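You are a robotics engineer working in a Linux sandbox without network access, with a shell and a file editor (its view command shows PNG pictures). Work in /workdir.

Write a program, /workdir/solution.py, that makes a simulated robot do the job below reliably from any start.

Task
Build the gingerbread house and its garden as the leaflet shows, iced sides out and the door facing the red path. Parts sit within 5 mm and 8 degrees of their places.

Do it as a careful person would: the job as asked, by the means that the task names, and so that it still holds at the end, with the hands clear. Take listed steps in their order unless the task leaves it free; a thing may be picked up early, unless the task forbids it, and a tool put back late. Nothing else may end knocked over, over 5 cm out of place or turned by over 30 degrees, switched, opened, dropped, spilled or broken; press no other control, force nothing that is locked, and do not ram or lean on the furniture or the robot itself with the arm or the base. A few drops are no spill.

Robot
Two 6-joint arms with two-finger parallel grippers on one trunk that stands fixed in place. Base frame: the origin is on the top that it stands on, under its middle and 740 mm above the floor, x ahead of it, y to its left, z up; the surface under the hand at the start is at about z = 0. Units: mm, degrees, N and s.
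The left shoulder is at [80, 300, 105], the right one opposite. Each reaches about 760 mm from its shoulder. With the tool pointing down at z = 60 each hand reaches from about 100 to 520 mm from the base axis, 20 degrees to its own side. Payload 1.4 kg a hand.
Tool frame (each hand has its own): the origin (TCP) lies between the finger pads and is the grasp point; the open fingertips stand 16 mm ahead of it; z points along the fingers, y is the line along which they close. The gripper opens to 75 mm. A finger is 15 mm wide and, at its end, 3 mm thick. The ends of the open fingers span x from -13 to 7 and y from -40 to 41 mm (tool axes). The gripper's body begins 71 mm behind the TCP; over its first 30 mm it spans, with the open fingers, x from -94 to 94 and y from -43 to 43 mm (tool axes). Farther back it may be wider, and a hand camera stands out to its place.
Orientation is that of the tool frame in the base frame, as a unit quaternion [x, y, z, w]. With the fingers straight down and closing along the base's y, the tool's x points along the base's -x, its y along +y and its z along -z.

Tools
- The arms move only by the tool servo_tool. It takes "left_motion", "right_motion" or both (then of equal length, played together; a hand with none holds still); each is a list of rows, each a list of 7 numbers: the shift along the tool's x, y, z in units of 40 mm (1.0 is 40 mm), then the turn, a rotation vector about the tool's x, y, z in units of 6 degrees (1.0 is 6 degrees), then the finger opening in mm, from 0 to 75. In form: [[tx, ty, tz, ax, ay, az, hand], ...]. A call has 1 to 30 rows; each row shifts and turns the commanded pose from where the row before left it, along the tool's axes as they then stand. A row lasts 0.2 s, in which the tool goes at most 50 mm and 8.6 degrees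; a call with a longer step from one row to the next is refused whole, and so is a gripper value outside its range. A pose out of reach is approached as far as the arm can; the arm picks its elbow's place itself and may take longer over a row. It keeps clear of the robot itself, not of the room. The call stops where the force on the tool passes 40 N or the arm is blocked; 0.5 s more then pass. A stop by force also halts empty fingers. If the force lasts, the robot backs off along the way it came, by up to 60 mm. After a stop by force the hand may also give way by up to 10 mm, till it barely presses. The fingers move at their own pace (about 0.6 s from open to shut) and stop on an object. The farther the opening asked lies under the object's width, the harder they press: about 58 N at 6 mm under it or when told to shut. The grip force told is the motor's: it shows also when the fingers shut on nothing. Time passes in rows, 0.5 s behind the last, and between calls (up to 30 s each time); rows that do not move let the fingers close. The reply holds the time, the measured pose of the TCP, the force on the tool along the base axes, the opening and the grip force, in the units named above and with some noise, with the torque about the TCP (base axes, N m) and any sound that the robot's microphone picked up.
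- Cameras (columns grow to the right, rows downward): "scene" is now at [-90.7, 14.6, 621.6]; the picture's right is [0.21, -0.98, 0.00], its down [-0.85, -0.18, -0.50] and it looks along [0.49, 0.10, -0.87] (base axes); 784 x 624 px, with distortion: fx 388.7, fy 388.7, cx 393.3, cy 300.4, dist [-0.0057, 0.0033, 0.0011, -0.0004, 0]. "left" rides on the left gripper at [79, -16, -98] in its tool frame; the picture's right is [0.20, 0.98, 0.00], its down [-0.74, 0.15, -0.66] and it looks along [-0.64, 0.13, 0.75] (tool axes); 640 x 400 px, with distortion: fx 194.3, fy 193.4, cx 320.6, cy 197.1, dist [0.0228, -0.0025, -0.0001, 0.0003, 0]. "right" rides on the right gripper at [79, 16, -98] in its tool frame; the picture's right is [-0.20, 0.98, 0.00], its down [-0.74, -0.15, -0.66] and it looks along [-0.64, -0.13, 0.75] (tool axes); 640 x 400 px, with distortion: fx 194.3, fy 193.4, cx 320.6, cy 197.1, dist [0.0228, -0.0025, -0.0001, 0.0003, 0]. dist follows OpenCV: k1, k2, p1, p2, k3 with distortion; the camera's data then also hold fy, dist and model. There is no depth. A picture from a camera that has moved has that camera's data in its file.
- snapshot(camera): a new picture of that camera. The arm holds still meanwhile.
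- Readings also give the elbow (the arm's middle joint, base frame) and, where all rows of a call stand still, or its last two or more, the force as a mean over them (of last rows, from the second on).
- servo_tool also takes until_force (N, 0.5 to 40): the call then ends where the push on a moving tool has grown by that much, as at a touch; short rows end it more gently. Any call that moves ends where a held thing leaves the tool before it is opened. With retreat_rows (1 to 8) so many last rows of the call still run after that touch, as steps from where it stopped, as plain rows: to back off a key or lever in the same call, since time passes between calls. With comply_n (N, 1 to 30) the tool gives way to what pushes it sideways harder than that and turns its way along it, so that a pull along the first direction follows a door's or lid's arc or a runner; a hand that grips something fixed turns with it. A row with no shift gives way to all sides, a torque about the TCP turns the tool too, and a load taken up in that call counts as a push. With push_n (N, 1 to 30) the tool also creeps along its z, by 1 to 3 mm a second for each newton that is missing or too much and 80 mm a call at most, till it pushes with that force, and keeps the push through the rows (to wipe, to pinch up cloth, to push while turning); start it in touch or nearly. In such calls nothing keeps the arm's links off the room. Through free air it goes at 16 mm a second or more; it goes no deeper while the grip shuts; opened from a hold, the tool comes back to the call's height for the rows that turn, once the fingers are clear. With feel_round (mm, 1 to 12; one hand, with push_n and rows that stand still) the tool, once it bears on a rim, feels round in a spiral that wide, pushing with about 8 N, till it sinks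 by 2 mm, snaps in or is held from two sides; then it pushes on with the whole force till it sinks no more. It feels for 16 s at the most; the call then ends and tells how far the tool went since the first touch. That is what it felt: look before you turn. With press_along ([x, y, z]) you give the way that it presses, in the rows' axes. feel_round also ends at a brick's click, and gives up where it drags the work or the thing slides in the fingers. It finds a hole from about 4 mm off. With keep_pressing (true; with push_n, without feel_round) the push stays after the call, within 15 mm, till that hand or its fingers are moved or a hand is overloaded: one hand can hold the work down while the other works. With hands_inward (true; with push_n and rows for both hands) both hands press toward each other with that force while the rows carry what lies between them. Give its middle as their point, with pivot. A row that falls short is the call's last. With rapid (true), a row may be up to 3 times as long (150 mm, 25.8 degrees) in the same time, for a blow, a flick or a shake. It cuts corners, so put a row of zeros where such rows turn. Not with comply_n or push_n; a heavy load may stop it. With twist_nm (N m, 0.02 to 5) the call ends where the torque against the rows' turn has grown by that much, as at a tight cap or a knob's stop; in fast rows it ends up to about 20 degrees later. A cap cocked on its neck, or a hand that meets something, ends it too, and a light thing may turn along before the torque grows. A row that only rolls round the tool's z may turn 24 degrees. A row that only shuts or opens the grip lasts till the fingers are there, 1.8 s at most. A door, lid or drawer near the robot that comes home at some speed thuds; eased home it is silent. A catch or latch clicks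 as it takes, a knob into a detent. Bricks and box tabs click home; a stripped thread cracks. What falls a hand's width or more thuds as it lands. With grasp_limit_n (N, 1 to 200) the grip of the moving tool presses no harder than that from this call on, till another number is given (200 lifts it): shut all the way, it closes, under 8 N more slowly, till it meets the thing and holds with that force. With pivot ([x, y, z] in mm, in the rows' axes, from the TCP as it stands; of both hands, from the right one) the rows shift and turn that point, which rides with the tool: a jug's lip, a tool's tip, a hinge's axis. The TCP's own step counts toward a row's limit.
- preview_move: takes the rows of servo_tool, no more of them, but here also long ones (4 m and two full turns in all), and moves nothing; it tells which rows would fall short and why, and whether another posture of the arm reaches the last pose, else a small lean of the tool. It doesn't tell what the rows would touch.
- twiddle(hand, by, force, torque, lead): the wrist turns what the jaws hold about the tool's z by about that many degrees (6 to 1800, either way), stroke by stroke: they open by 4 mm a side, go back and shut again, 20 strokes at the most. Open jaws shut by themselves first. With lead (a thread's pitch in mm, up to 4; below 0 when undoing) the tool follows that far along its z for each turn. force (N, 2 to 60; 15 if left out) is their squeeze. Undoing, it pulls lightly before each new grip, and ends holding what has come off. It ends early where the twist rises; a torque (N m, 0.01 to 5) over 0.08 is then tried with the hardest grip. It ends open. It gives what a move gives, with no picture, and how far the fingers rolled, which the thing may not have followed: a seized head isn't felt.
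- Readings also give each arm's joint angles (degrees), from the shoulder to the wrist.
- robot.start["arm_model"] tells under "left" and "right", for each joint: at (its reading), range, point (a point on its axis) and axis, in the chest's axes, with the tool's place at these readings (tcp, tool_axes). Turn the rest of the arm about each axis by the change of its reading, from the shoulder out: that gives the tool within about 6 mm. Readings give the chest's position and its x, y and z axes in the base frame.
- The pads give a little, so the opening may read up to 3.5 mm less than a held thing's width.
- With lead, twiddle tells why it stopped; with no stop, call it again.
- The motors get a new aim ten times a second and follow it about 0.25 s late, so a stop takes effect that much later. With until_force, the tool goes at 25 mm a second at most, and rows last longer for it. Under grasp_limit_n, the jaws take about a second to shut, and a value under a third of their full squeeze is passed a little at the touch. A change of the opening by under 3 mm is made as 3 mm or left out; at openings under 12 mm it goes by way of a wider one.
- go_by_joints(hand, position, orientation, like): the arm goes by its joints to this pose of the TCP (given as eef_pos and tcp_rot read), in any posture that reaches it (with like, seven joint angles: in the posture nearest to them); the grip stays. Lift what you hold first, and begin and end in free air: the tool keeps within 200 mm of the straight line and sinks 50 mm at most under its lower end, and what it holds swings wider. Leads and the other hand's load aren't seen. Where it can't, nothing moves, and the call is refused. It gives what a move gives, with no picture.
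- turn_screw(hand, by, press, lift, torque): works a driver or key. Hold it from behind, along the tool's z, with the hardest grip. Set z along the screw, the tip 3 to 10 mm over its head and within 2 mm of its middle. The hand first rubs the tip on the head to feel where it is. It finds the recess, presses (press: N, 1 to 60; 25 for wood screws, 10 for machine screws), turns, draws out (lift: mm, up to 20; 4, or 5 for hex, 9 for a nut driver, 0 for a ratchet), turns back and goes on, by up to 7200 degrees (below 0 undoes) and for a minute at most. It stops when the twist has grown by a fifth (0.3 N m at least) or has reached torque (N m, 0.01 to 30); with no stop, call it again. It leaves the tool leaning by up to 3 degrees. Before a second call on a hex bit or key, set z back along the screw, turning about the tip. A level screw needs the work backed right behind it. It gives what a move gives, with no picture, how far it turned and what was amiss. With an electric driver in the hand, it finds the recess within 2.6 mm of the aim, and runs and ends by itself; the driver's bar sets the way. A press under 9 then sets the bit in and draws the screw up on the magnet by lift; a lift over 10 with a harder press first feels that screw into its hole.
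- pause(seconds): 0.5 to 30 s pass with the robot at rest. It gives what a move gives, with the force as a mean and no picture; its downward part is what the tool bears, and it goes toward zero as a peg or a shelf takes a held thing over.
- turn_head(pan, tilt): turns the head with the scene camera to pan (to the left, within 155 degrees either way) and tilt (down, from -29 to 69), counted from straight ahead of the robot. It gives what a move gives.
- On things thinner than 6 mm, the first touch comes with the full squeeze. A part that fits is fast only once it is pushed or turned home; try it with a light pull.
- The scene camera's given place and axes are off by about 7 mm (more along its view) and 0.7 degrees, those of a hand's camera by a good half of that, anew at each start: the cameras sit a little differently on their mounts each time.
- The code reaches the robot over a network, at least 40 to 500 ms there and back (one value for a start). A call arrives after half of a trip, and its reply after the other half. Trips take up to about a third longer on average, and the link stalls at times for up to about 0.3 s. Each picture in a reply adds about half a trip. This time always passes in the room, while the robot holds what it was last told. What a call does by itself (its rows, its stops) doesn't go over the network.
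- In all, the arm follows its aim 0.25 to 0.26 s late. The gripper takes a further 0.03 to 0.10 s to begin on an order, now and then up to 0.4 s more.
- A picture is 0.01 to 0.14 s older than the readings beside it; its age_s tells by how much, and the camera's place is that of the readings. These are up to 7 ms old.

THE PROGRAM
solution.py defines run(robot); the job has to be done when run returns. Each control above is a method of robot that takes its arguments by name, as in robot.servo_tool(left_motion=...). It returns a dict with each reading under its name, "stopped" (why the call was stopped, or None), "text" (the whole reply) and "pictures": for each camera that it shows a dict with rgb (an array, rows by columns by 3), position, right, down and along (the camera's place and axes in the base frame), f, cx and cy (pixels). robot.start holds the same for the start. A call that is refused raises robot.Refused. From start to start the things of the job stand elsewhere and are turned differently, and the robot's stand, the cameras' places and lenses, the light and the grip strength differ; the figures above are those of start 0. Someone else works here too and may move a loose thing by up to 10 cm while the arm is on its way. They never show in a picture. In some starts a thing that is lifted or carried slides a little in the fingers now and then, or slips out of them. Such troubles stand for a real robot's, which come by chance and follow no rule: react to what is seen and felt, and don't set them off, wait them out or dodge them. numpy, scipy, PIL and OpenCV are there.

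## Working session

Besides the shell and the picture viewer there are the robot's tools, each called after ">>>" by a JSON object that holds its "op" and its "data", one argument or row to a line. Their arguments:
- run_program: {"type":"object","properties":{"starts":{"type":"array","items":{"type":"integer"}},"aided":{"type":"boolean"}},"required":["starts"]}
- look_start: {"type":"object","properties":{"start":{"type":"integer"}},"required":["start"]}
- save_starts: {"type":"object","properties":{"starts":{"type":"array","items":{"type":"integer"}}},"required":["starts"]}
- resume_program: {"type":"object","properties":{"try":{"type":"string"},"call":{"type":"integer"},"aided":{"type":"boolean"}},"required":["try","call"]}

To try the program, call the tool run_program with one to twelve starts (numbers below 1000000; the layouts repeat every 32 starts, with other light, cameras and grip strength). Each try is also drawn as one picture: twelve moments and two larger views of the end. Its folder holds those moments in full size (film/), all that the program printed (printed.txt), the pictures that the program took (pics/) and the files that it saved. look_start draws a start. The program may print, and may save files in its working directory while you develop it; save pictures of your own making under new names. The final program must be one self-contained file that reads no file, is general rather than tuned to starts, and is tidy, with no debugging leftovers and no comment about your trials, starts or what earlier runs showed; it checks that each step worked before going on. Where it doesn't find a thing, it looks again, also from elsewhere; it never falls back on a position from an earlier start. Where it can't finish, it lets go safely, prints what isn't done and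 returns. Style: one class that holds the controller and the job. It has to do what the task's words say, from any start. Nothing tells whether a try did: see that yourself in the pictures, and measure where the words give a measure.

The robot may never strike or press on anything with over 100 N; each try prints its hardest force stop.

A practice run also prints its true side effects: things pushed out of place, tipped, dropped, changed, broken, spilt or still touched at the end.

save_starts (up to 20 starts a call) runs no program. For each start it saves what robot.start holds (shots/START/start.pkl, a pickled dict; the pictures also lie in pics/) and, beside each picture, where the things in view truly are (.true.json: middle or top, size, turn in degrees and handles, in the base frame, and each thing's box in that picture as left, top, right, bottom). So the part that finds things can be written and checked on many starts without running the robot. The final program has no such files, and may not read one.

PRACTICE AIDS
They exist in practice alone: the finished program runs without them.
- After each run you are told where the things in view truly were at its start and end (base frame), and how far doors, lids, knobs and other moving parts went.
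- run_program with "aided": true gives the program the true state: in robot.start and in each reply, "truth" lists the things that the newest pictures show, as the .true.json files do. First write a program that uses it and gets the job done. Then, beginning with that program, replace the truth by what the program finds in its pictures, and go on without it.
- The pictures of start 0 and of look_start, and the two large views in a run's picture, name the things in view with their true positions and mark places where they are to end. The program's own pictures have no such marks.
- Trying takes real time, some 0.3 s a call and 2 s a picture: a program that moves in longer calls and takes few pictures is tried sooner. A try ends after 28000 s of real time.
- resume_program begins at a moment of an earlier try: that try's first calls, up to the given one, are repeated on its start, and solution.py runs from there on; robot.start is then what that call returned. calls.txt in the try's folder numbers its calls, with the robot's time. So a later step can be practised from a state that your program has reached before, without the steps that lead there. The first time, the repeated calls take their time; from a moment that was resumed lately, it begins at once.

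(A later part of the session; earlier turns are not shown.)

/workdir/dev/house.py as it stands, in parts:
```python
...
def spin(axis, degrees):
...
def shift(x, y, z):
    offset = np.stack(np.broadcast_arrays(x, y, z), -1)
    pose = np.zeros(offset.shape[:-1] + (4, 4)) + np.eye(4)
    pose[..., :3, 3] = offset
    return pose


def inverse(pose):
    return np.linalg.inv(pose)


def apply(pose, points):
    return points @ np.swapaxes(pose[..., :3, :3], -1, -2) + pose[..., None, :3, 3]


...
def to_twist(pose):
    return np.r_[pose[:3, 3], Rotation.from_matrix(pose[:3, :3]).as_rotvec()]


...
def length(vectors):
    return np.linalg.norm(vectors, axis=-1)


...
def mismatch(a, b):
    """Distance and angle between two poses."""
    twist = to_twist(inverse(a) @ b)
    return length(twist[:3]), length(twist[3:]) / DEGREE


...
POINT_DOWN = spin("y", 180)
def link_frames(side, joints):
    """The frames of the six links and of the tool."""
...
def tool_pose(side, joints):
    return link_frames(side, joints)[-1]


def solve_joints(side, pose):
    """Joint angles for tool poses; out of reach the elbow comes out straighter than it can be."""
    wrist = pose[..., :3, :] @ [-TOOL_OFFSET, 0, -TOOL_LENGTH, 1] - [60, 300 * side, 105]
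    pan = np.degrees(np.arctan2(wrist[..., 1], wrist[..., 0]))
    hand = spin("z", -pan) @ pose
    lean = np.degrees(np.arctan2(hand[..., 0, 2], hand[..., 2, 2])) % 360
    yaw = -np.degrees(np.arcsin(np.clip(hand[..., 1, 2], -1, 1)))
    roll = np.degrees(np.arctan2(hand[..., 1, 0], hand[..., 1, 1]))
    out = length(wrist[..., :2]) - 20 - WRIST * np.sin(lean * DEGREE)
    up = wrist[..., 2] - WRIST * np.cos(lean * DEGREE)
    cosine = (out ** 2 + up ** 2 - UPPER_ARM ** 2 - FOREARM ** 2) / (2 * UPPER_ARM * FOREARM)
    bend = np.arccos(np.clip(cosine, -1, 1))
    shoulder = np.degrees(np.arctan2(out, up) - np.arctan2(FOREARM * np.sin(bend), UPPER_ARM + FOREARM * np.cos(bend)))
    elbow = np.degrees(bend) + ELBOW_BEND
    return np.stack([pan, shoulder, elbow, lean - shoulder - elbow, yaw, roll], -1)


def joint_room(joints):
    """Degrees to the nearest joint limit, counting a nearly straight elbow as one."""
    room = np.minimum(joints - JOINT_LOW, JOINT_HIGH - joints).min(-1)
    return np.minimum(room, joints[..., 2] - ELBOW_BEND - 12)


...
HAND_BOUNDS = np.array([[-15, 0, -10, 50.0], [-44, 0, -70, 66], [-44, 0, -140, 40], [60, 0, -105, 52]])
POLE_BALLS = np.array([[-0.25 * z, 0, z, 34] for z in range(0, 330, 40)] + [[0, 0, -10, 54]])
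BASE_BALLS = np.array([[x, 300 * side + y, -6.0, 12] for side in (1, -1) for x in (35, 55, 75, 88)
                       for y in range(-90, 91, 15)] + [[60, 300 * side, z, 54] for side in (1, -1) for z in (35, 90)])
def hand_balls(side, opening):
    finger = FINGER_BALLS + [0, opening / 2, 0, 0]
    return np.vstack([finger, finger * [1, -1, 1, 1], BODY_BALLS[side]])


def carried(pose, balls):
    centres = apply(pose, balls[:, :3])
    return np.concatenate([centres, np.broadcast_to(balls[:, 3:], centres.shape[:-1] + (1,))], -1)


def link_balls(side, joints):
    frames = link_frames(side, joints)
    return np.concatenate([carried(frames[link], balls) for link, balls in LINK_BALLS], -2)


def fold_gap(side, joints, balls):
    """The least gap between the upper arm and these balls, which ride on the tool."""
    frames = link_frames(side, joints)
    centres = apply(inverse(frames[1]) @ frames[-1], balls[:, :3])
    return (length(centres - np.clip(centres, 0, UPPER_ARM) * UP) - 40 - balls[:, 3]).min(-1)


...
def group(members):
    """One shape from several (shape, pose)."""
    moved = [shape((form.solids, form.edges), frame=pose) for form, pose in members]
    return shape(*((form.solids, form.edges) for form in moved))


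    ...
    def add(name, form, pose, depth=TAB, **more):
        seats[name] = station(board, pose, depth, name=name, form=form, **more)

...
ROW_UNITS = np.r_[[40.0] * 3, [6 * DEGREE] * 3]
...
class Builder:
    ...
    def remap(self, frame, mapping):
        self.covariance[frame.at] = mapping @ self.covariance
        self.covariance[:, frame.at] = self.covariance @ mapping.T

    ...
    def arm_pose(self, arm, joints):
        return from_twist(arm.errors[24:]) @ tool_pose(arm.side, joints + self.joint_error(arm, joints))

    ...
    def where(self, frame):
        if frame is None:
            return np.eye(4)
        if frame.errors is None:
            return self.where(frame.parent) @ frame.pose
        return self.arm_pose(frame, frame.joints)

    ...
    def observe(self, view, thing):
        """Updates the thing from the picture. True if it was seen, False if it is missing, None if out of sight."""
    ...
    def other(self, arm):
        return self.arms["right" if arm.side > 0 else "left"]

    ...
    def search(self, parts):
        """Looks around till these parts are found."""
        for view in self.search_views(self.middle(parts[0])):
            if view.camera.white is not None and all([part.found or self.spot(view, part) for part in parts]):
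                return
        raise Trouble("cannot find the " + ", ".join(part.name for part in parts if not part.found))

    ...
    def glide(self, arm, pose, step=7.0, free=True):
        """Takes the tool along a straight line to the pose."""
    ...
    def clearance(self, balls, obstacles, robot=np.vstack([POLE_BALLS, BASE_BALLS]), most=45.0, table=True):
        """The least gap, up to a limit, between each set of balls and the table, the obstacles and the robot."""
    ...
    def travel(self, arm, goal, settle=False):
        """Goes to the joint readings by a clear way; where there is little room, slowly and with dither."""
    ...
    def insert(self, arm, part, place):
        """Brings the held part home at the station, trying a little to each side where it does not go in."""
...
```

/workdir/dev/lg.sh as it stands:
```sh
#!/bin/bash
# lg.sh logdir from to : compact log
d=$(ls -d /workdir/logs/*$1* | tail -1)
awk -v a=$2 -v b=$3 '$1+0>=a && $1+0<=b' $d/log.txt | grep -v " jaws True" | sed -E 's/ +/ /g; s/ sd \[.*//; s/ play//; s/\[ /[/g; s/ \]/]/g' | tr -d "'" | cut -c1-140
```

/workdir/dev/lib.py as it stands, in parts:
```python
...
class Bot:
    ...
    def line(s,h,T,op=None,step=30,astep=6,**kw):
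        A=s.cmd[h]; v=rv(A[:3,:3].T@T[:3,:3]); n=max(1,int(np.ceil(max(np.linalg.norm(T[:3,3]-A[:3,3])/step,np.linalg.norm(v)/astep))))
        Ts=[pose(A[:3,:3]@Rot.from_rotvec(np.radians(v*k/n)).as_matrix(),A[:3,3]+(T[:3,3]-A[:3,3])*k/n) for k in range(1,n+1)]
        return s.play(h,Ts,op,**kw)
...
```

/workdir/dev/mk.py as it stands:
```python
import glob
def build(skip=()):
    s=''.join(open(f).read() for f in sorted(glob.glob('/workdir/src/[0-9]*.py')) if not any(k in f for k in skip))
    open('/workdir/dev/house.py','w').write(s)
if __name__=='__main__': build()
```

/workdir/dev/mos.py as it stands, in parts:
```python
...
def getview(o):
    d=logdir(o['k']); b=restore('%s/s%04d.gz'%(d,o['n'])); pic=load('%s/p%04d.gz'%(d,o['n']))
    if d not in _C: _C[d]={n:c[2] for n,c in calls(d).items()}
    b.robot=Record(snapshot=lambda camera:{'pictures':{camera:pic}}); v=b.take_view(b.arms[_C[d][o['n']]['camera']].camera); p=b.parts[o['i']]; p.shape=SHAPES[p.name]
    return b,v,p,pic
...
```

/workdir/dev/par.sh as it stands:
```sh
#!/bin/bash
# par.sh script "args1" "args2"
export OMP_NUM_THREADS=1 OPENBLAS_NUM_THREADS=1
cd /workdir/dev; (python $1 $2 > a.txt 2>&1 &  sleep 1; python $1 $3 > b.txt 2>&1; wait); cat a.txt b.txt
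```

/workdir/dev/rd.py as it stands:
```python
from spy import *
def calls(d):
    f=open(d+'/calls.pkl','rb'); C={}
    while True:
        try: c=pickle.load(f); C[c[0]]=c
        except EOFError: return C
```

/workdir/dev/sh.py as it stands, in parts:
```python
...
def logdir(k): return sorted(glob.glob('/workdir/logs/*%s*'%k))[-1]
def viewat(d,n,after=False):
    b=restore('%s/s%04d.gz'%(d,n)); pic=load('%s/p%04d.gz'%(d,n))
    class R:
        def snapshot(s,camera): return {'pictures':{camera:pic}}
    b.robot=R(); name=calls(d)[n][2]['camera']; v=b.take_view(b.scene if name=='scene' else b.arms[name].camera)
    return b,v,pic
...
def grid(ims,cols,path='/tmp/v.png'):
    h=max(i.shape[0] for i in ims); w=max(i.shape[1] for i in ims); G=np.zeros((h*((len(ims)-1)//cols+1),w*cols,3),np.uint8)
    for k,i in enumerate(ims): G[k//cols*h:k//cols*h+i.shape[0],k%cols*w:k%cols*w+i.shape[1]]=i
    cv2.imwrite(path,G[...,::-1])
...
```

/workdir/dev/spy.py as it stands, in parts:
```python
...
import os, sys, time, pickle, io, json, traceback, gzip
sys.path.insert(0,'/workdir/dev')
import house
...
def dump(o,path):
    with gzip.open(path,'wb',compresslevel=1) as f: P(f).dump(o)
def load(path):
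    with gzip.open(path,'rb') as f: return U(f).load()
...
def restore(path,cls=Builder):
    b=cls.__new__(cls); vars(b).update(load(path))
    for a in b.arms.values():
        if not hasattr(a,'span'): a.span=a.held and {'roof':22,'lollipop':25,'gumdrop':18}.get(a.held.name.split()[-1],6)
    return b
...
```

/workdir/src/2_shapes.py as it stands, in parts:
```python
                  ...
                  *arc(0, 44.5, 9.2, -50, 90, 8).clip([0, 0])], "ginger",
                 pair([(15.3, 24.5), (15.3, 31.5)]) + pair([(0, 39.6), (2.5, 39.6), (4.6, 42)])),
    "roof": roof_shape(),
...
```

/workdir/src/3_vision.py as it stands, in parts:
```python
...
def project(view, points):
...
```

View /tmp/v.png

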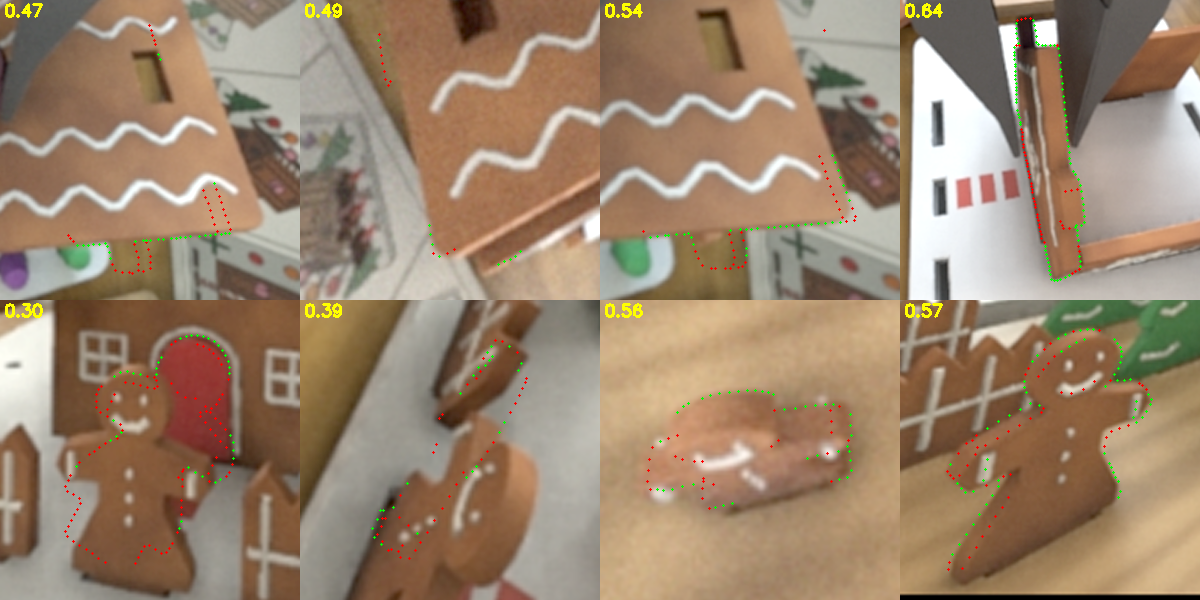

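```bash
cd /workdir/dev; cat > /tmp/a.py <<'E'
import sys; sys.path.insert(0,'/workdir/dev')
from mos import *
d=logdir('4872'); C=calls(d); ims=[]; res=8; S=SHAPES['man']
for n in range(1040,1097):
    if C[n][1]!='snapshot' or C[n][2]['camera']=='scene': continue
    b,v,pic=viewat(d,n); b.board.shape=SHAPES['board']
    ok=b.observe(v,b.board); seat=b.seats[-1]; P=inverse(b.where(v.camera))@b.where(b.board)@seat.pose; e=inverse(P)[:3,3]
    print(n,ok,e.round())
    if not ok or abs(e[1])/length(e-[0,0,25])<.55: continue
    u,w=np.meshgrid(np.arange(-26,26,1/res),np.arange(60,-4,-1/res)); X=np.stack([u,0*u+3*np.sign(e[1]),w],-1)
    px=project(v,apply(P,X.reshape(-1,3))); im=cv2.remap(np.asarray(pic['rgb'],np.float32),px.reshape(u.shape+(2,)).astype(np.float32),None,cv2.INTER_CUBIC)
    im=np.clip((np.clip(im,0,255)/255)**.7*290,0,255).astype(np.uint8); E=S.edges; E=E[np.abs(E['point'][:,1]+3)<.5]
    for p in E['point']: cv2.circle(im,(int(round((p[0]-u[0,0])*res)),int(round((w[0,0]-p[2])*res))),1,(0,255,255),-1)
    for t in range(-200,200,10):
        x=int(round((t-u[0,0])*res)); y=int(round((w[0,0]-t)*res)); cv2.line(im,(x,0),(x,10 if t else 20),(255,255,0)); cv2.line(im,(0,y),(10 if t else 20,y),(255,255,0))
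    cv2.putText(im,str(n),(24,36),0,.55,(255,255,0),2); ims.append(im)
grid(ims[:3],3)
E
python /tmp/a.py 2>&1 | grep -v Warn
```

```text
1041 True [-129.   18.   81.]
1043 True [-50.  41. 154.]
1045 True [-58. 133. 113.]
1053 True [104.  71. 132.]
1061 True [111.  69.  99.]
1069 True [102.  19. 136.]
1077 True [-14. 107. 148.]
1080 True [104.  39. 131.]
1088 True [108.  56. 118.]
1096 True [108.  40. 146.]
```

View /tmp/v.png

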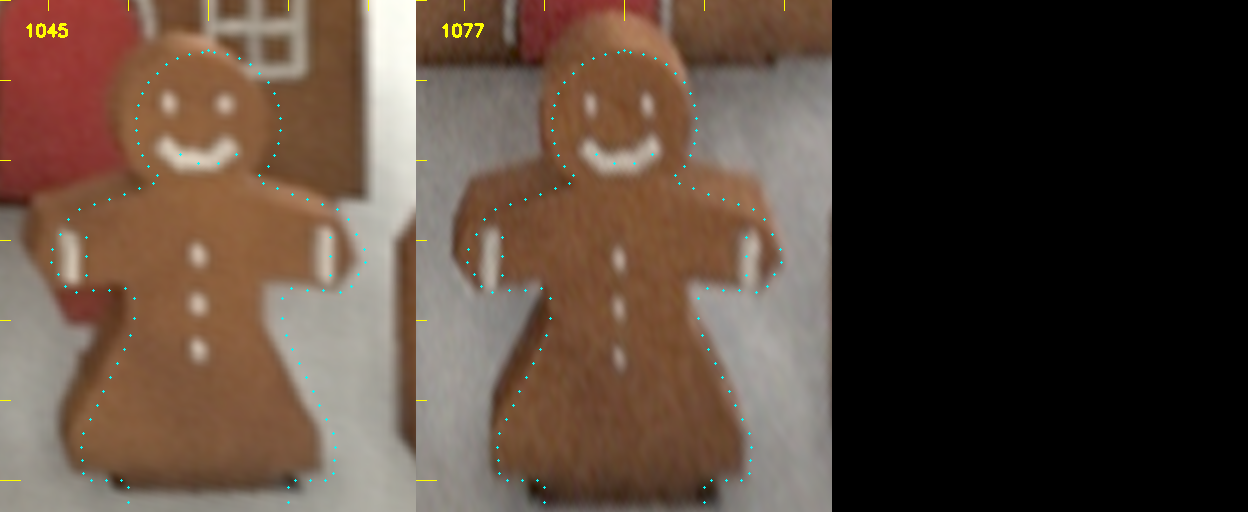

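```bash
cd /workdir/dev; sed -i 's/pair(\[(15.3, 24.5), (15.3, 31.5)\]) + pair(\[(0, 39.6), (2.5, 39.6), (4.6, 42)\])/pair([(16, 24.5), (16, 31)]) + pair([(0, 39.6), (2.2, 39.8), (4.4, 42)])/' ../src/2_shapes.py; python mk.py; cat > /tmp/a.py <<'E'
import sys; sys.path.insert(0,'/workdir/dev')
from sh import *
import re
seen=set()
for k in ('4872','4892','4896'):
    for n,c in calls(logdir(k)).items():
        t=c[3].get('text','')
        if 'out of reach' in t:
            l=[x for x in t.split('\n') if 'reach' in x]
            key=re.sub(r'[-\d.]+','',l[0])
            if key not in seen: print(k,n,l); seen.add(key)
E
python /tmp/a.py; grep -l preview ../runs/*/calls.txt; grep -h -A3 preview ../runs/00*/printed.txt | head
```

```text
4872 60 ["left hand out of reach, approached as far as the arm can: row 2 (row 2: the arm would meet the robot's body; short by 5.0 mm and 5.0 degrees)"]
4872 267 ["right hand out of reach, approached as far as the arm can: row 9 (row 9: the arm would meet the robot's body; short by 4.0 mm and 4.0 degrees)"]
4892 928 ['left hand out of reach, approached as far as the arm can: row 25 (row 25: the arm would meet the other arm; short by 3.0 mm and 1.0 degrees)']
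4892 930 ['right hand out of reach, approached as far as the arm can: row 1 (row 1: the arm would meet the other arm; short by 9.0 mm and 1.0 degrees)']
../runs/003_start0/calls.txt
../runs/012_start2/calls.txt
```

```bash
cd /workdir; cat > dev/probe_sc.py <<'E'
from spy import *
import re
def rows(side,start,path,opening):
    poses=tool_pose(side,np.vstack([start,path]))
    return [[*map(float,to_twist(s)/ROW_UNITS),float(opening)] for s in inverse(poses[:-1])@poses[1:]]
def gaps(b,arm,Q,opening):
    hand=hand_balls(arm.side,opening); balls=np.concatenate([carried(tool_pose(arm.side,Q),hand),link_balls(arm.side,Q)[:,4:]],1); o=b.other(arm)
    R=[POLE_BALLS,BASE_BALLS,np.vstack([link_balls(o.side,o.joints),carried(tool_pose(o.side,o.joints),HAND_BOUNDS)])]
    return np.c_[np.transpose([b.clearance(balls,[],r,most=90.,table=False) for r in R]),np.minimum(fold_gap(arm.side,Q,hand),90)]
def probe(robot,N=130):
    b=Builder(robot); rng=np.random.default_rng(int(robot.start['left_eef_pos'][0]*10)); out=[]; t0=time.time()
    def previews(arm,kind,N):
        k=0
        while k<N and time.time()-t0<2400:
            n=400; op=rng.choice([25,45])
            lo,hi={0:((-60,-200,20),(220,200,260)),1:((20,120,20),(260,480,200)),2:((200,-150,60),(480,200,330)),3:((60,130,20),(260,470,300))}[kind]
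            p=rng.uniform(lo,hi,(n,3))*[1,arm.side,1]
            T=shift(*p.T)@spin('z',rng.uniform(-180,180,n))@spin('y',rng.uniform(0,50,n))@spin('z',rng.uniform(-180,180,n))@POINT_DOWN
            Q=solve_joints(arm.side,T); Q=Q[joint_room(Q)>4]
            if not len(Q): continue
            G=gaps(b,arm,Q,op); Q=Q[(G[:,kind]<5)&(G[:,kind]>-25)&(np.delete(G,kind,1).min(1)>(-5 if kind in(1,3) else 30))]
            for q in Q[:6]:
                path=np.linspace(arm.joints,q,200); g=gaps(b,arm,path,op)[:,kind]; i=np.argmax(g<75)
                path=np.vstack([np.linspace(arm.joints,path[i],7)[1:],np.linspace(path[i],q,25)[1:]])
                try: r=robot.preview_move(**{arm.name+'_motion':rows(arm.side,arm.joints,path,op)})
                except robot.Refused as e: print(str(e)[:80]); k+=1; continue
                out.append(dict(side=arm.side,kind=kind,path=path,op=op,text=r['text'],other=b.other(arm).joints.copy())); k+=1
    L,R=b.arms['left'],b.arms['right']
    for a in (L,R): b.glide(a,shift(-15,0,45)@b.where(a)@spin('y',-15))
    for a in (L,R):
        for kind in (0,1,3): previews(a,kind,N//2 if kind else N)
    for q in ([-35,15,80,70,0,0],[-50,10,85,60,30,40],[-25,25,70,50,-20,-70]):
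        b.travel(L,np.array(q,float),settle=True); previews(R,2,N//2)
    pickle.dump(out,open('/workdir/dev/sc.pkl','wb')); print(len(out),time.time()-t0); print(out[0]['text'][:900])
E
cat > solution.py <<'E'
import sys; sys.path.insert(0,'/workdir/dev')
from probe_sc import *
def run(robot): probe(robot,90)
E
```

```text
(no output)
```

>>> {"op": "run_program", "data": {
  "starts": [2],
  "aided": true
}}

```text
start 2: the program ran to its end; ended at 188 s after 510 calls; force stops 0; side effects: none; picture: runs/018_start2/film.png
truly, at the start (base frame, mm): snow board middle [327.0, -120.0, 9.0], turned -92.0 degrees; front gable middle [426.0, 266.0, 68.0], turned -2.0 degrees; side wall middle [421.0, 140.0, 40.0], turned -2.0 degrees; roof panel middle [161.0, 89.0, 25.0], turned 31.0 degrees; lower tree half middle [457.0, -339.0, 39.0], turned 0.0 degrees; upper tree half middle [457.0, -467.0, 45.0], turned 0.0 degrees; garden fence middle [381.0, -339.0, 27.0], turned 0.0 degrees; back gable middle [424.0, 204.0, 68.0], turned -2.0 degrees; side wall middle [419.0, 76.0, 40.0], turned -2.0 degrees; roof panel middle [234.0, 312.0, 28.0], turned 178.0 degrees; lower tree half middle [457.0, -403.0, 39.0], turned 0.0 degrees; upper tree half middle [457.0, -531.0, 45.0], turned 0.0 degrees; garden fence middle [381.0, -403.0, 27.0], turned 0.0 degrees; gingerbread man middle [381.0, -467.0, 37.0], turned 0.0 degrees; candy stick middle [235.0, -435.0, 26.0], turned -90.0 degrees; red lollipop middle [490.0, -634.0, 8.0], turned 140.0 degrees
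truly, at the end (base frame, mm): snow board middle [327.0, -120.0, 9.0], turned -92.0 degrees; front gable middle [426.0, 266.0, 68.0], turned -2.0 degrees; side wall middle [421.0, 140.0, 40.0], turned -2.0 degrees; roof panel middle [161.0, 89.0, 25.0], turned 31.0 degrees; lower tree half middle [457.0, -339.0, 39.0], turned 0.0 degrees; upper tree half middle [457.0, -467.0, 45.0], turned 0.0 degrees; garden fence middle [381.0, -339.0, 27.0], turned 0.0 degrees; back gable middle [424.0, 204.0, 68.0], turned -2.0 degrees; side wall middle [419.0, 76.0, 40.0], turned -2.0 degrees; roof panel middle [234.0, 312.0, 28.0], turned 178.0 degrees; lower tree half middle [457.0, -403.0, 39.0], turned 0.0 degrees; upper tree half middle [457.0, -531.0, 45.0], turned 0.0 degrees; garden fence middle [381.0, -403.0, 27.0], turned 0.0 degrees; gingerbread man middle [381.0, -467.0, 37.0], turned 0.0 degrees; candy stick middle [235.0, -435.0, 26.0], turned -90.0 degrees; red lollipop middle [490.0, -634.0, 8.0], turned 140.0 degrees
505 239.95655798912048
every row is in reach
```

```bash
cd /workdir/dev; cat > sc.py <<'E'
from spy import *
import re,collections
D=pickle.load(open('sc.pkl','rb'))
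def first(o):
    m=re.search(r"row (\d+): the arm would meet ([^;)]*)",o['text']); return (int(m.group(1)),m.group(2)) if m else (None,None)
if __name__=='__main__':
    print(collections.Counter((o['kind'],first(o)[1]) for o in D))
    print([o['text'][:330] for o in D if o['text']!='every row is in reach'][:2])
E
python sc.py
```

```text
Counter({(0, "the robot's body"): 145, (1, "the robot's body"): 83, (2, 'the other arm'): 74, (3, "the robot's body"): 73, (2, None): 65, (0, None): 35, (3, None): 22, (1, None): 8})
["left hand would fall short: row 16, 17, 18, 19, 20, 21, 22, 23, 24, 25, 26, 27, 28, 29, 30 (row 16: the arm would meet the robot's body; short by 5.0 mm and 2.0 degrees; no clear posture reaches the last pose from here)", "left hand would fall short: row 17, 18, 19, 20, 21, 22, 23, 24, 25, 26, 27, 28, 29, 30 (row 17: the arm would meet the robot's body; short by 5.0 mm and 2.0 degrees; no clear posture reaches the last pose from here; it does with the tool turned by [-10.0, -11.0, 2.0] degrees about the base axes)"]
```

```bash
cd /workdir/dev; cat > /tmp/a.py <<'E'
import sys; sys.path.insert(0,'/workdir/dev')
from sc import *
def parts(side,Q,op):
    T=tool_pose(side,Q); f=FINGER_BALLS+[0,op/2,0,0]; B=BODY_BALLS[side]; L=link_balls(side,Q)
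    return dict(finger=carried(T,np.vstack([f,f*[1,-1,1,1]])),housing=carried(T,B[:-11]),motor=carried(T,B[-11:-6]),camera=carried(T,B[-6:]),upper=L[:,2:7],fore=L[:,7:13],wrist=L[:,13:])
def gap(A,B): return (length(A[:,:,None,:3]-B[None,None,:,:3])-A[:,:,None,3]-B[None,None,:,3]).reshape(len(A),-1).min(1)
def table(o):
    s=o['side']; Q=o['path']; P=parts(s,Q,o['op']); R={}
    T={'pole':POLE_BALLS[:-1],'foot':POLE_BALLS[-1:],'plate':BASE_BALLS[:-4],'pillar':BASE_BALLS[-4:]}
    if o['kind']==2: T={'ohand':carried(tool_pose(-s,o['other']),hand_balls(-s,75)),'olink':link_balls(-s,o['other'])}
    for a,A in P.items():
        for t,B in T.items():
            if a=='upper' and t in('plate','pillar'): continue
            R[a,t]=gap(A,B)
        if a not in('upper','fore','wrist'): R[a,'fold']=fold_gap(s,Q,np.c_[apply(inverse(tool_pose(s,Q[0])),A[0,:,:3]),A[0,:,3]])
    return R
H=collections.defaultdict(list); OK=collections.defaultdict(list)
for o in D:
    R=table(o); n,w=first(o); m=re.search(r'row (\d+)',o['text']); good=(int(m.group(1))-1) if m else 30
    for k in R:
        if good>6: OK[k].append(R[k][:good].min())
    if n and n>7:
        k=min(R,key=lambda k:R[k][n-1]); H[k].append((R[k][n-1]+R[k][n-2])/2)
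for k in sorted(H): print(k,len(H[k]),np.percentile(H[k],[0,25,50,75,95,100]).round().tolist(),'min ok %.0f'%min(OK[k]))
E
python /tmp/a.py
```

```text
('camera', 'fold') 62 [-21.0, -7.0, -1.0, 2.0, 25.0, 39.0] min ok -20
('camera', 'ohand') 4 [-22.0, -19.0, -13.0, -9.0, -7.0, -6.0] min ok -26
('camera', 'pillar') 4 [1.0, 2.0, 3.0, 4.0, 4.0, 4.0] min ok 2
('camera', 'pole') 31 [-17.0, -11.0, -8.0, -2.0, 10.0, 29.0] min ok -19
('finger', 'fold') 47 [3.0, 19.0, 22.0, 25.0, 37.0, 43.0] min ok -2
('finger', 'foot') 5 [-0.0, 7.0, 28.0, 30.0, 33.0, 34.0] min ok 1
('finger', 'ohand') 11 [-18.0, -17.0, -9.0, 1.0, 22.0, 37.0] min ok -26
('finger', 'olink') 3 [0.0, 5.0, 10.0, 13.0, 15.0, 16.0] min ok 3
('finger', 'pillar') 7 [0.0, 17.0, 26.0, 27.0, 40.0, 46.0] min ok 2
('finger', 'plate') 9 [3.0, 18.0, 30.0, 38.0, 41.0, 43.0] min ok 4
('finger', 'pole') 35 [-7.0, 10.0, 17.0, 21.0, 26.0, 30.0] min ok -10
('fore', 'ohand') 3 [-6.0, 1.0, 7.0, 14.0, 20.0, 21.0] min ok -4
('fore', 'pole') 5 [-21.0, -20.0, -9.0, 3.0, 9.0, 11.0] min ok -19
('housing', 'fold') 26 [7.0, 17.0, 26.0, 29.0, 32.0, 44.0] min ok 8
('housing', 'ohand') 16 [-19.0, -2.0, 9.0, 14.0, 27.0, 31.0] min ok -22
('housing', 'olink') 2 [30.0, 36.0, 43.0, 49.0, 54.0, 55.0] min ok 8
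('housing', 'pillar') 1 [14.0, 14.0, 14.0, 14.0, 14.0, 14.0] min ok 11
('housing', 'pole') 50 [-8.0, 2.0, 10.0, 18.0, 30.0, 36.0] min ok -7
('motor', 'fold') 1 [0.0, 0.0, 0.0, 0.0, 0.0, 0.0] min ok 4
('motor', 'ohand') 4 [-14.0, -12.0, -6.0, 6.0, 23.0, 27.0] min ok -14
('wrist', 'ohand') 31 [-20.0, 2.0, 10.0, 19.0, 28.0, 48.0] min ok -17
('wrist', 'pole') 17 [-20.0, -1.0, 8.0, 17.0, 23.0, 31.0] min ok -20
```

```bash
cd /workdir/dev; cat > scfit.py <<'E'
from sc import *
from scipy.optimize import least_squares
S=[]
for o in D:
    n,w=first(o); m=re.search(r'row (\d+)',o['text']); good=(int(m.group(1))-1) if m else 30; P=o['path']
    if n and n>7 and n==good+1: S.append((o['side'],(P[n-1]+P[n-2])/2,o['other'],1,o['kind'],o['op']))
    for k in ([good-3] if n else [good-1,good-5,good-9]):
        if k>6: S.append((o['side'],P[k],o['other'],0,o['kind'],o['op']))
side=np.array([s[0] for s in S]); hit=np.array([s[3] for s in S])==1; kind=np.array([s[4] for s in S])
Mi=lambda s:np.diag([1.,s,1,1])
F=np.array([[Mi(s[0])@f@Mi(s[0]) for f in link_frames(s[0],s[1])] for s in S])   # mirrored to the left arm
O=np.array([[Mi(s[0])@f@Mi(-s[0]) for f in link_frames(-s[0],s[2])] for s in S])
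def seg(P,a,b):
    d=b-a; t=np.clip(dot(P-a,d)/dot(d,d),0,1); return length(P-a-t[...,None]*d)
def gaps(x,K):
    H=x[:4*K].reshape(K,4); y=x[4*K:]; H=H.copy()
    def body(F):
        fore=np.array([[y[0]+(y[1]-y[0])*t,0,40+175*t,y[2]] for t in np.linspace(0,1,6)]); wr=np.array([[0,0,z,y[3]] for z in (0,37,74)])
        return np.concatenate([carried(F[:,6],H),carried(F[:,3],wr),carried(F[:,2],fore)],1)
    B=body(F); C,R=B[...,:3],B[...,3]; h=slice(0,K)
    pole=(seg(C,np.array([y[4],0,0]),np.array([y[5],0,320.]))-R-y[6]).min(1)
    L=apply(inverse(F[:,1]),C[:,h]); fold=(seg(L,np.array([y[7],0,y[8]]),np.array([y[9],0,264.]))-R[:,h]-y[10]).min(1)
    pil=(seg(C[:,h],np.array([y[11],300,0]),np.array([y[11],300,y[12]]))-R[:,h]-y[13]).min(1)
    pl=(seg(C[:,h],np.array([y[14],300-y[15],0]),np.array([y[14],300+y[15],0]))-R[:,h]-y[16]).min(1)
    Bo=body(O); oth=(length(C[:,:,None]-Bo[:,None,:,:3])-R[:,:,None]-Bo[:,None,:,3]).min((1,2))-y[17]
    return np.c_[pole,fold,pil,pl,oth]
y0=np.array([-45,-5,42,44, 0,-80,34, 0,0,0,40, 60,90,54, 60,80,15, 0.])
def fit(H0):
    K=len(H0); x0=np.r_[np.ravel(H0),y0]
    def res(x):
        g=gaps(x,K).min(1); return np.r_[np.where(hit,g,np.minimum(g,0)),(x-x0)*.06]
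    r=least_squares(res,x0,loss='soft_l1',f_scale=3,diff_step=None,max_nfev=60); return r.cost,r.x
if __name__=='__main__':
    rng=np.random.default_rng(int(sys.argv[1])); best=None
    base=np.array([[-5,0,0,35],[-20,20,-40,45],[-20,-20,-40,45],[-60,20,-70,45],[-60,-20,-70,45],[-44,0,-130,45],[70,-16,-105,25],[10,0,-85,40.]])
    t=time.time()
    while time.time()-t<70:
        c,x=fit(base+rng.normal(0,9,base.shape)*(best is not None))
        if best is None or c<best[0]: best=c,x
    c,x=best; K=len(base); G=gaps(x,K); g=G.min(1); print('cost',c); print(x[:4*K].reshape(K,4).round().tolist(),x[4*K:].round().tolist())
    for k in range(5): print(k,(hit&(G.argmin(1)==k)).sum(),np.percentile(np.r_[g[hit&(G.argmin(1)==k)],0],[0,5,50,95,100]).round())
    print('ok',np.sort(g[~hit])[:5])
E
./par.sh scfit.py 1 2
```

```text
cost 4855.427462371555
[[-5.0, -32.0, 5.0, 29.0], [-2.0, 55.0, -35.0, 26.0], [-3.0, -44.0, -57.0, 37.0], [-72.0, 35.0, -74.0, 48.0], [-78.0, -51.0, -57.0, 32.0], [-55.0, 20.0, -129.0, 20.0], [90.0, -20.0, -110.0, 27.0], [9.0, 8.0, -99.0, 41.0]] [58.0, 31.0, 45.0, 68.0, 32.0, -109.0, 16.0, -9.0, -2.0, -31.0, 38.0, 56.0, 113.0, 38.0, 11.0, 36.0, 90.0, -36.0]
0 144 [-21.  -9.   0.  11.  63.]
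1 116 [-15.  -6.   0.   7.  19.]
2 2 [-1. -1.  0.  1.  1.]
3 38 [-22. -14.   1.  13.  15.]
4 74 [-21. -13.   3.  22.  48.]
ok [-32.6 -22.6 -19.7 -14.6 -14.4]
cost 4855.427462371555
[[-5.0, -32.0, 5.0, 29.0], [-2.0, 55.0, -35.0, 26.0], [-3.0, -44.0, -57.0, 37.0], [-72.0, 35.0, -74.0, 48.0], [-78.0, -51.0, -57.0, 32.0], [-55.0, 20.0, -129.0, 20.0], [90.0, -20.0, -110.0, 27.0], [9.0, 8.0, -99.0, 41.0]] [58.0, 31.0, 45.0, 68.0, 32.0, -109.0, 16.0, -9.0, -2.0, -31.0, 38.0, 56.0, 113.0, 38.0, 11.0, 36.0, 90.0, -36.0]
0 144 [-21.  -9.   0.  11.  63.]
1 116 [-15.  -6.   0.   7.  19.]
2 2 [-1. -1.  0.  1.  1.]
3 38 [-22. -14.   1.  13.  15.]
4 74 [-21. -13.   3.  22.  48.]
ok [-32.6 -22.6 -19.7 -14.6 -14.4]
```

```bash
cd /workdir/dev; cat > /tmp/a.py <<'E'
import sys; sys.path.insert(0,'/workdir/dev'); sys.argv=['',0]
from scfit import *
def full(z):
    H=[[z[4*k],s*z[4*k+1],z[4*k+2],z[4*k+3]] for k in range(3) for s in (1,-1)]+[[-44,0,z[12],z[13]],[z[14],-16,z[15],z[16]]]
    return np.r_[np.ravel(H),-45,-5,42,z[17], 0,-80,z[18], 0,0,0,z[19], 60,90,z[20], z[21],z[22],z[23], z[24]]
z0=np.array([-5,30,0,30,-3,40,-50,32,-75,40,-66,40,-135,36,85,-108,27, 44,25,40,50,60,80,20,0.])
def res(z):
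    g=gaps(full(z),8).min(1); return np.r_[np.where(hit,g,np.minimum(g,0)),(z-z0)*.25]
r=least_squares(res,z0,loss='soft_l1',f_scale=5); z=r.x; print(r.cost,z.round().tolist()); G=gaps(full(z),8); g=G.min(1)
for k in range(5): print(k,(hit&(G.argmin(1)==k)).sum(),np.percentile(np.r_[g[hit&(G.argmin(1)==k)],0],[0,5,50,95,100]).round())
E
python /tmp/a.py
```

```text
9737.065690954747 [-9.0, 31.0, 50.0, 7.0, 1.0, 52.0, -52.0, 23.0, -77.0, 45.0, -65.0, 32.0, -112.0, 39.0, 81.0, -120.0, 25.0, 61.0, 23.0, 38.0, 31.0, 65.0, 111.0, 22.0, -24.0]
0 144 [-27. -12.   2.  18.  69.]
1 126 [-16.  -6.  -0.  10.  17.]
2 0 [0. 0. 0. 0. 0.]
3 30 [-14.  -9.   1.   9.  22.]
4 74 [-12. -10.   3.  29.  50.]
```

```bash
cd /workdir/dev; cat > /tmp/a.py <<'E'
import sys; sys.path.insert(0,'/workdir/dev')
from sh import *
d=logdir('4896'); last=None
for f in sorted(glob.glob(d+'/s*.gz'))[::1]:
    n=int(f[-7:-3])
    if n>1160: break
    if n<380: continue
    b=restore(f); a=b.arms['left']; T=b.arm_pose(a,np.array([-30.,25,75,70,0,0]))@a.camera.pose; T=inverse(b.where(b.board))@T
    if last is not None:
        m=mismatch(last,T)
        if m[0]>2 or m[1]>.6: print(n,np.round(m,1),b.where(b.board)[:3,3])
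    last=T
E
python /tmp/a.py; ./lg.sh 4896 1132 1150
```

```text
 1132 travel search_views right 6 at [341.2 -672. 158.4] lag [5.7 -3.4 -1.] F [0.9 -0.1 -0.4] w 29.6 
 1134 travel search_views right 4 at [502.3 -676.1 144.9] lag [4.5 -2.5 6.] F [-5.8 7.9 -3.7] w 29.6 
1135 t2576 TROUBLE cannot find the roof
1137 t2578 MOVE lower tree [450.7 -342.9 39.6]
1137 t2578 plan lower tree right cost 5.2 0.0s
 1138 settle travel right 30 at [452.4 -343.4 103.2] lag [3.3 -0.5 0.9] F [0.1 0.3 0.8] w 23.5 
 1139 see right lower tree True [n87 q0.66 e22 b0.2, n89 q0.69 e24 b0.1] d [0.2 0.2 -0. 0.1 -0.1 -0.3]
 1140 settle glide right 15 at [451.9 -343.2 57.5] lag [2.8 -0.3 1.7] F [-2.1 0.2 -1.4] w 23.5 
 1141 see right lower tree True [n113 q0.67 e28 b0.1, n101 q0.69 e28 b-0.0] d [-1.4 0.9 -1. 0.3 0.4 0.2]
 1142 settle glide right 9 at [450.1 -342.9 56.2] lag [1.4 -0.2 0.6] F [-1.6 0.5 -1.2] w 23.5 
 1143 grip pick right 1 at [449.6 -342.8 56.4] lag [0.9 -0.2 0.8] F [-1.5 -0.8 -0.1] w 4.6 
 1144 settle glide right 16 at [450. -343.9 87.9] lag [1.5 -1.3 1.5] F [1.2 -0.4 -0.1] w 4.6 
 1145 see right lower tree True [n88 q0.61 e17 b-0.7, n85 q0.62 e18 b-0.6] d [1.5 -0. -0.3 -0.1 -0.1 -0.2]
 1147 settle travel right 31 at [277.3 -13.6 89.3] lag [1.6 0.1 -0.2] F [-1.1 -0.9 -0.4] w 4.6 
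 1148 see right board False [n155 q0.26 e-21 b-0.2, n138 q0.33 e-10 b-0.2] d [0. 0. 0. -0. 0. 0.]
 1148 see right lower tree True [n89 q0.38 e-2 b-0.1, n86 q0.54 e11 b-0.3] d [3.4 0. -0.6 -0.1 -4.7 -0.5]
 1149 settle glide right 11 at [277.3 -13.4 78.5] lag [1.2 0.1 2.7] F [0.5 0.2 0.7] w 4.6 
 1150 see right board False [n155 q0.30 e-16 b-0.3, n155 q0.31 e-14 b-0.2] d [0. -0. 0. -0. -0. 0.]
 1150 see right lower tree True [n82 q0.59 e15 b-0.4, n81 q0.65 e19 b-0.5] d [0. -0.2 -0. -0.1 0.1 -0.2]
1150 t2615 TROUBLE the board is not where it was
```

```bash
cd /workdir/dev; grep -E "board (True|False)" ../logs/*4896/log.txt | awk '$1>370 && $1<1600{print $1,$3,$5,$7}' | tr '\n' ';' | sed 's/True/T/g;s/False/F/g;s/right/r/g;s/left/l/g' | cut -c1-900; python sh.py 4896 1148 1150 s=1 'crop=(0,0,640,400)'
```

```text
372 r T q0.78;389 l T q0.78;391 l T q0.84;393 l T q0.84;395 l T q0.85;399 l T q0.83;402 l T q0.62;404 l T q0.86;406 l T q0.80;554 l T q0.76;556 l T q0.75;558 l T q0.85;560 l T q0.84;565 r T q0.83;567 l T q0.83;569 l T q0.85;571 l T q0.86;574 l T q0.86;576 l T q0.85;578 l T q0.86;581 l T q0.86;583 l T q0.85;585 l T q0.85;587 l T q0.85;593 l T q0.83;595 l T q0.83;597 l T q0.81;603 r T q0.67;605 l T q0.82;607 l T q0.86;611 l T q0.85;613 l T q0.86;615 l T q0.86;617 l T q0.86;622 l T q0.85;624 l T q0.87;626 l T q0.84;631 l T q0.87;633 l T q0.82;635 l T q0.84;639 l T q0.85;642 l F q0.27;644 l T q0.59;646 l T q0.55;1148 r F q0.26;1150 r F q0.30;1174 r F q0.25;1176 r F q0.29;1204 r F q0.29;1206 r F q0.29;1234 r F q0.28;1236 r F q0.26;1264 r F q0.29;1266 r F q0.27;1292 r F q0.29;1294 r F q0.26;1320 r F q0.28;1322 r F q0.29;1348 r F q0.28;1350 r F q0.26;1374 r F q0.28;1376 r F q0.27;1405 r F q0.27
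```

View /tmp/v.png

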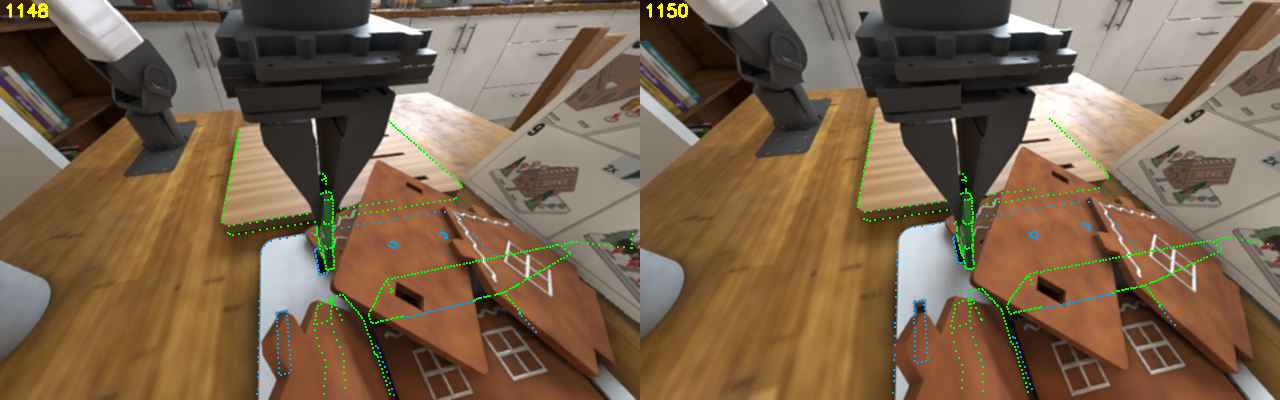

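```bash
cd /workdir/dev; ./lg.sh 4872 853 860; ./lg.sh 4892 40 54; cat > /tmp/a.py <<'E'
import sys; sys.path.insert(0,'/workdir/dev')
from sh import *
C=calls(logdir('4872'))
for n in (855,857,858,859): print(n,C[n][1],C[n][3].get('left_joint angles'))
E
python /tmp/a.py;  python sh.py 4892 49 51 s=1 'crop=(0,0,640,400)' fit=0
```

```text
853 t2015 MOVE upper tree [472.4 -156.4 44.3]
853 t2015 plan upper tree left cost 12.1 0.0s
 854 travel park right 21 at [231.6 -497.9 241.3] lag [3.9 -1.4 0.8] F [0.8 0.1 0.8] w 20.4 
 856 settle travel left 32 at [462.8 -156.6 113.4] lag [-0.1 0. 1.] F [-1.6 3.1 -2.] w 23.4 
 857 see left upper tree True [n103 q0.71 e31 b0.1, n105 q0.70 e31 b0.0] d [0.3 -1.1 0.6 -0.1 -0.1 -0.6]
 858 settle glide left 14 at [463. -158. 74.6] lag [0.1 -0.7 -2.4] F [0.3 -1.4 0.] w 23.4 
 859 see left upper tree True [n97 q0.64 e23 b0.0, n89 q0.79 e32 b0.0] d [1.9 2.5 -0.5 1.5 0.2 5.5]
859 t2034 TROUBLE the left arm cannot reach that far
860 t2034 MOVE upper tree [473.9 -220.4 44.4]
860 t2034 plan upper tree right cost 28.9 0.0s
 40 see right lower tree None [] d [0. 0. -0. -0. -0. -0.]
 40 see right lower tree None [] d [0. 0. -0. 0. -0. -0.]
 40 see right upper tree True [n94 q0.62 e20 b0.2, n94 q0.65 e23 b0.2] d [0.5 0.8 0.1 -0.1 0.2 0.4]
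 40 see right upper tree True [n97 q0.76 e34 b0.0, n98 q0.76 e34 b0.0] d [-0.4 0. 0.8 -0.1 -0.1 -0.]
 40 see right fence None [] d [0. 0. -0. -0. 0. 0.]
 40 see right fence None [] d [-0. 0. 0. 0. -0. 0.]
 40 see right man True [n61 q0.58 e11 b0.1, n61 q0.59 e11 b-0.0] d [-0.3 0.2 0.2 0.1 -0.2 -0.7]
 40 see right purple gumdrop None [] d [0. 0. 0. -0. 0. 0.]
 40 see right green gumdrop True [n45 q0.96 e25 b0.4, n45 q0.96 e25 b0.5] d [0.3 -0.1 0.1 -0.5 0.3 -0.]
 40 see right candy stick True [n108 q0.76 e39 b0.2, n108 q0.77 e40 b0.2] d [0.3 0. 0.1 -0.5 -0.1 0.]
 43 travel park right 7 at [213.4 -491.2 231.9] lag [1.5 -0.6 2.1] F [3. -0.8 3.6] w 75.0 
 47 found roof scene [241.5 -96.5 24.2]
49 t102 MOVE roof [241.5 -96.5 24.2]
 50 travel face right 18 at [211.5 -65.3 96.4] lag [3.2 -2.3 4.] F [0.5 1.1 2.2] w 75.0 
51 t107 TROUBLE the roof is not where it was seen
 53 travel park right 18 at [212. -489.3 229.4] lag [0.2 1.2 -0.4] F [-0.5 2.1 -2.4] w 75.0 
855 servo_tool [58.5, 57.7, 0.0, 35.5, 47.7, 136.0, 41.4]
857 snapshot None
858 servo_tool [58.4, 55.8, 0.0, 47.9, 36.6, 135.4, 40.8]
859 snapshot None
```

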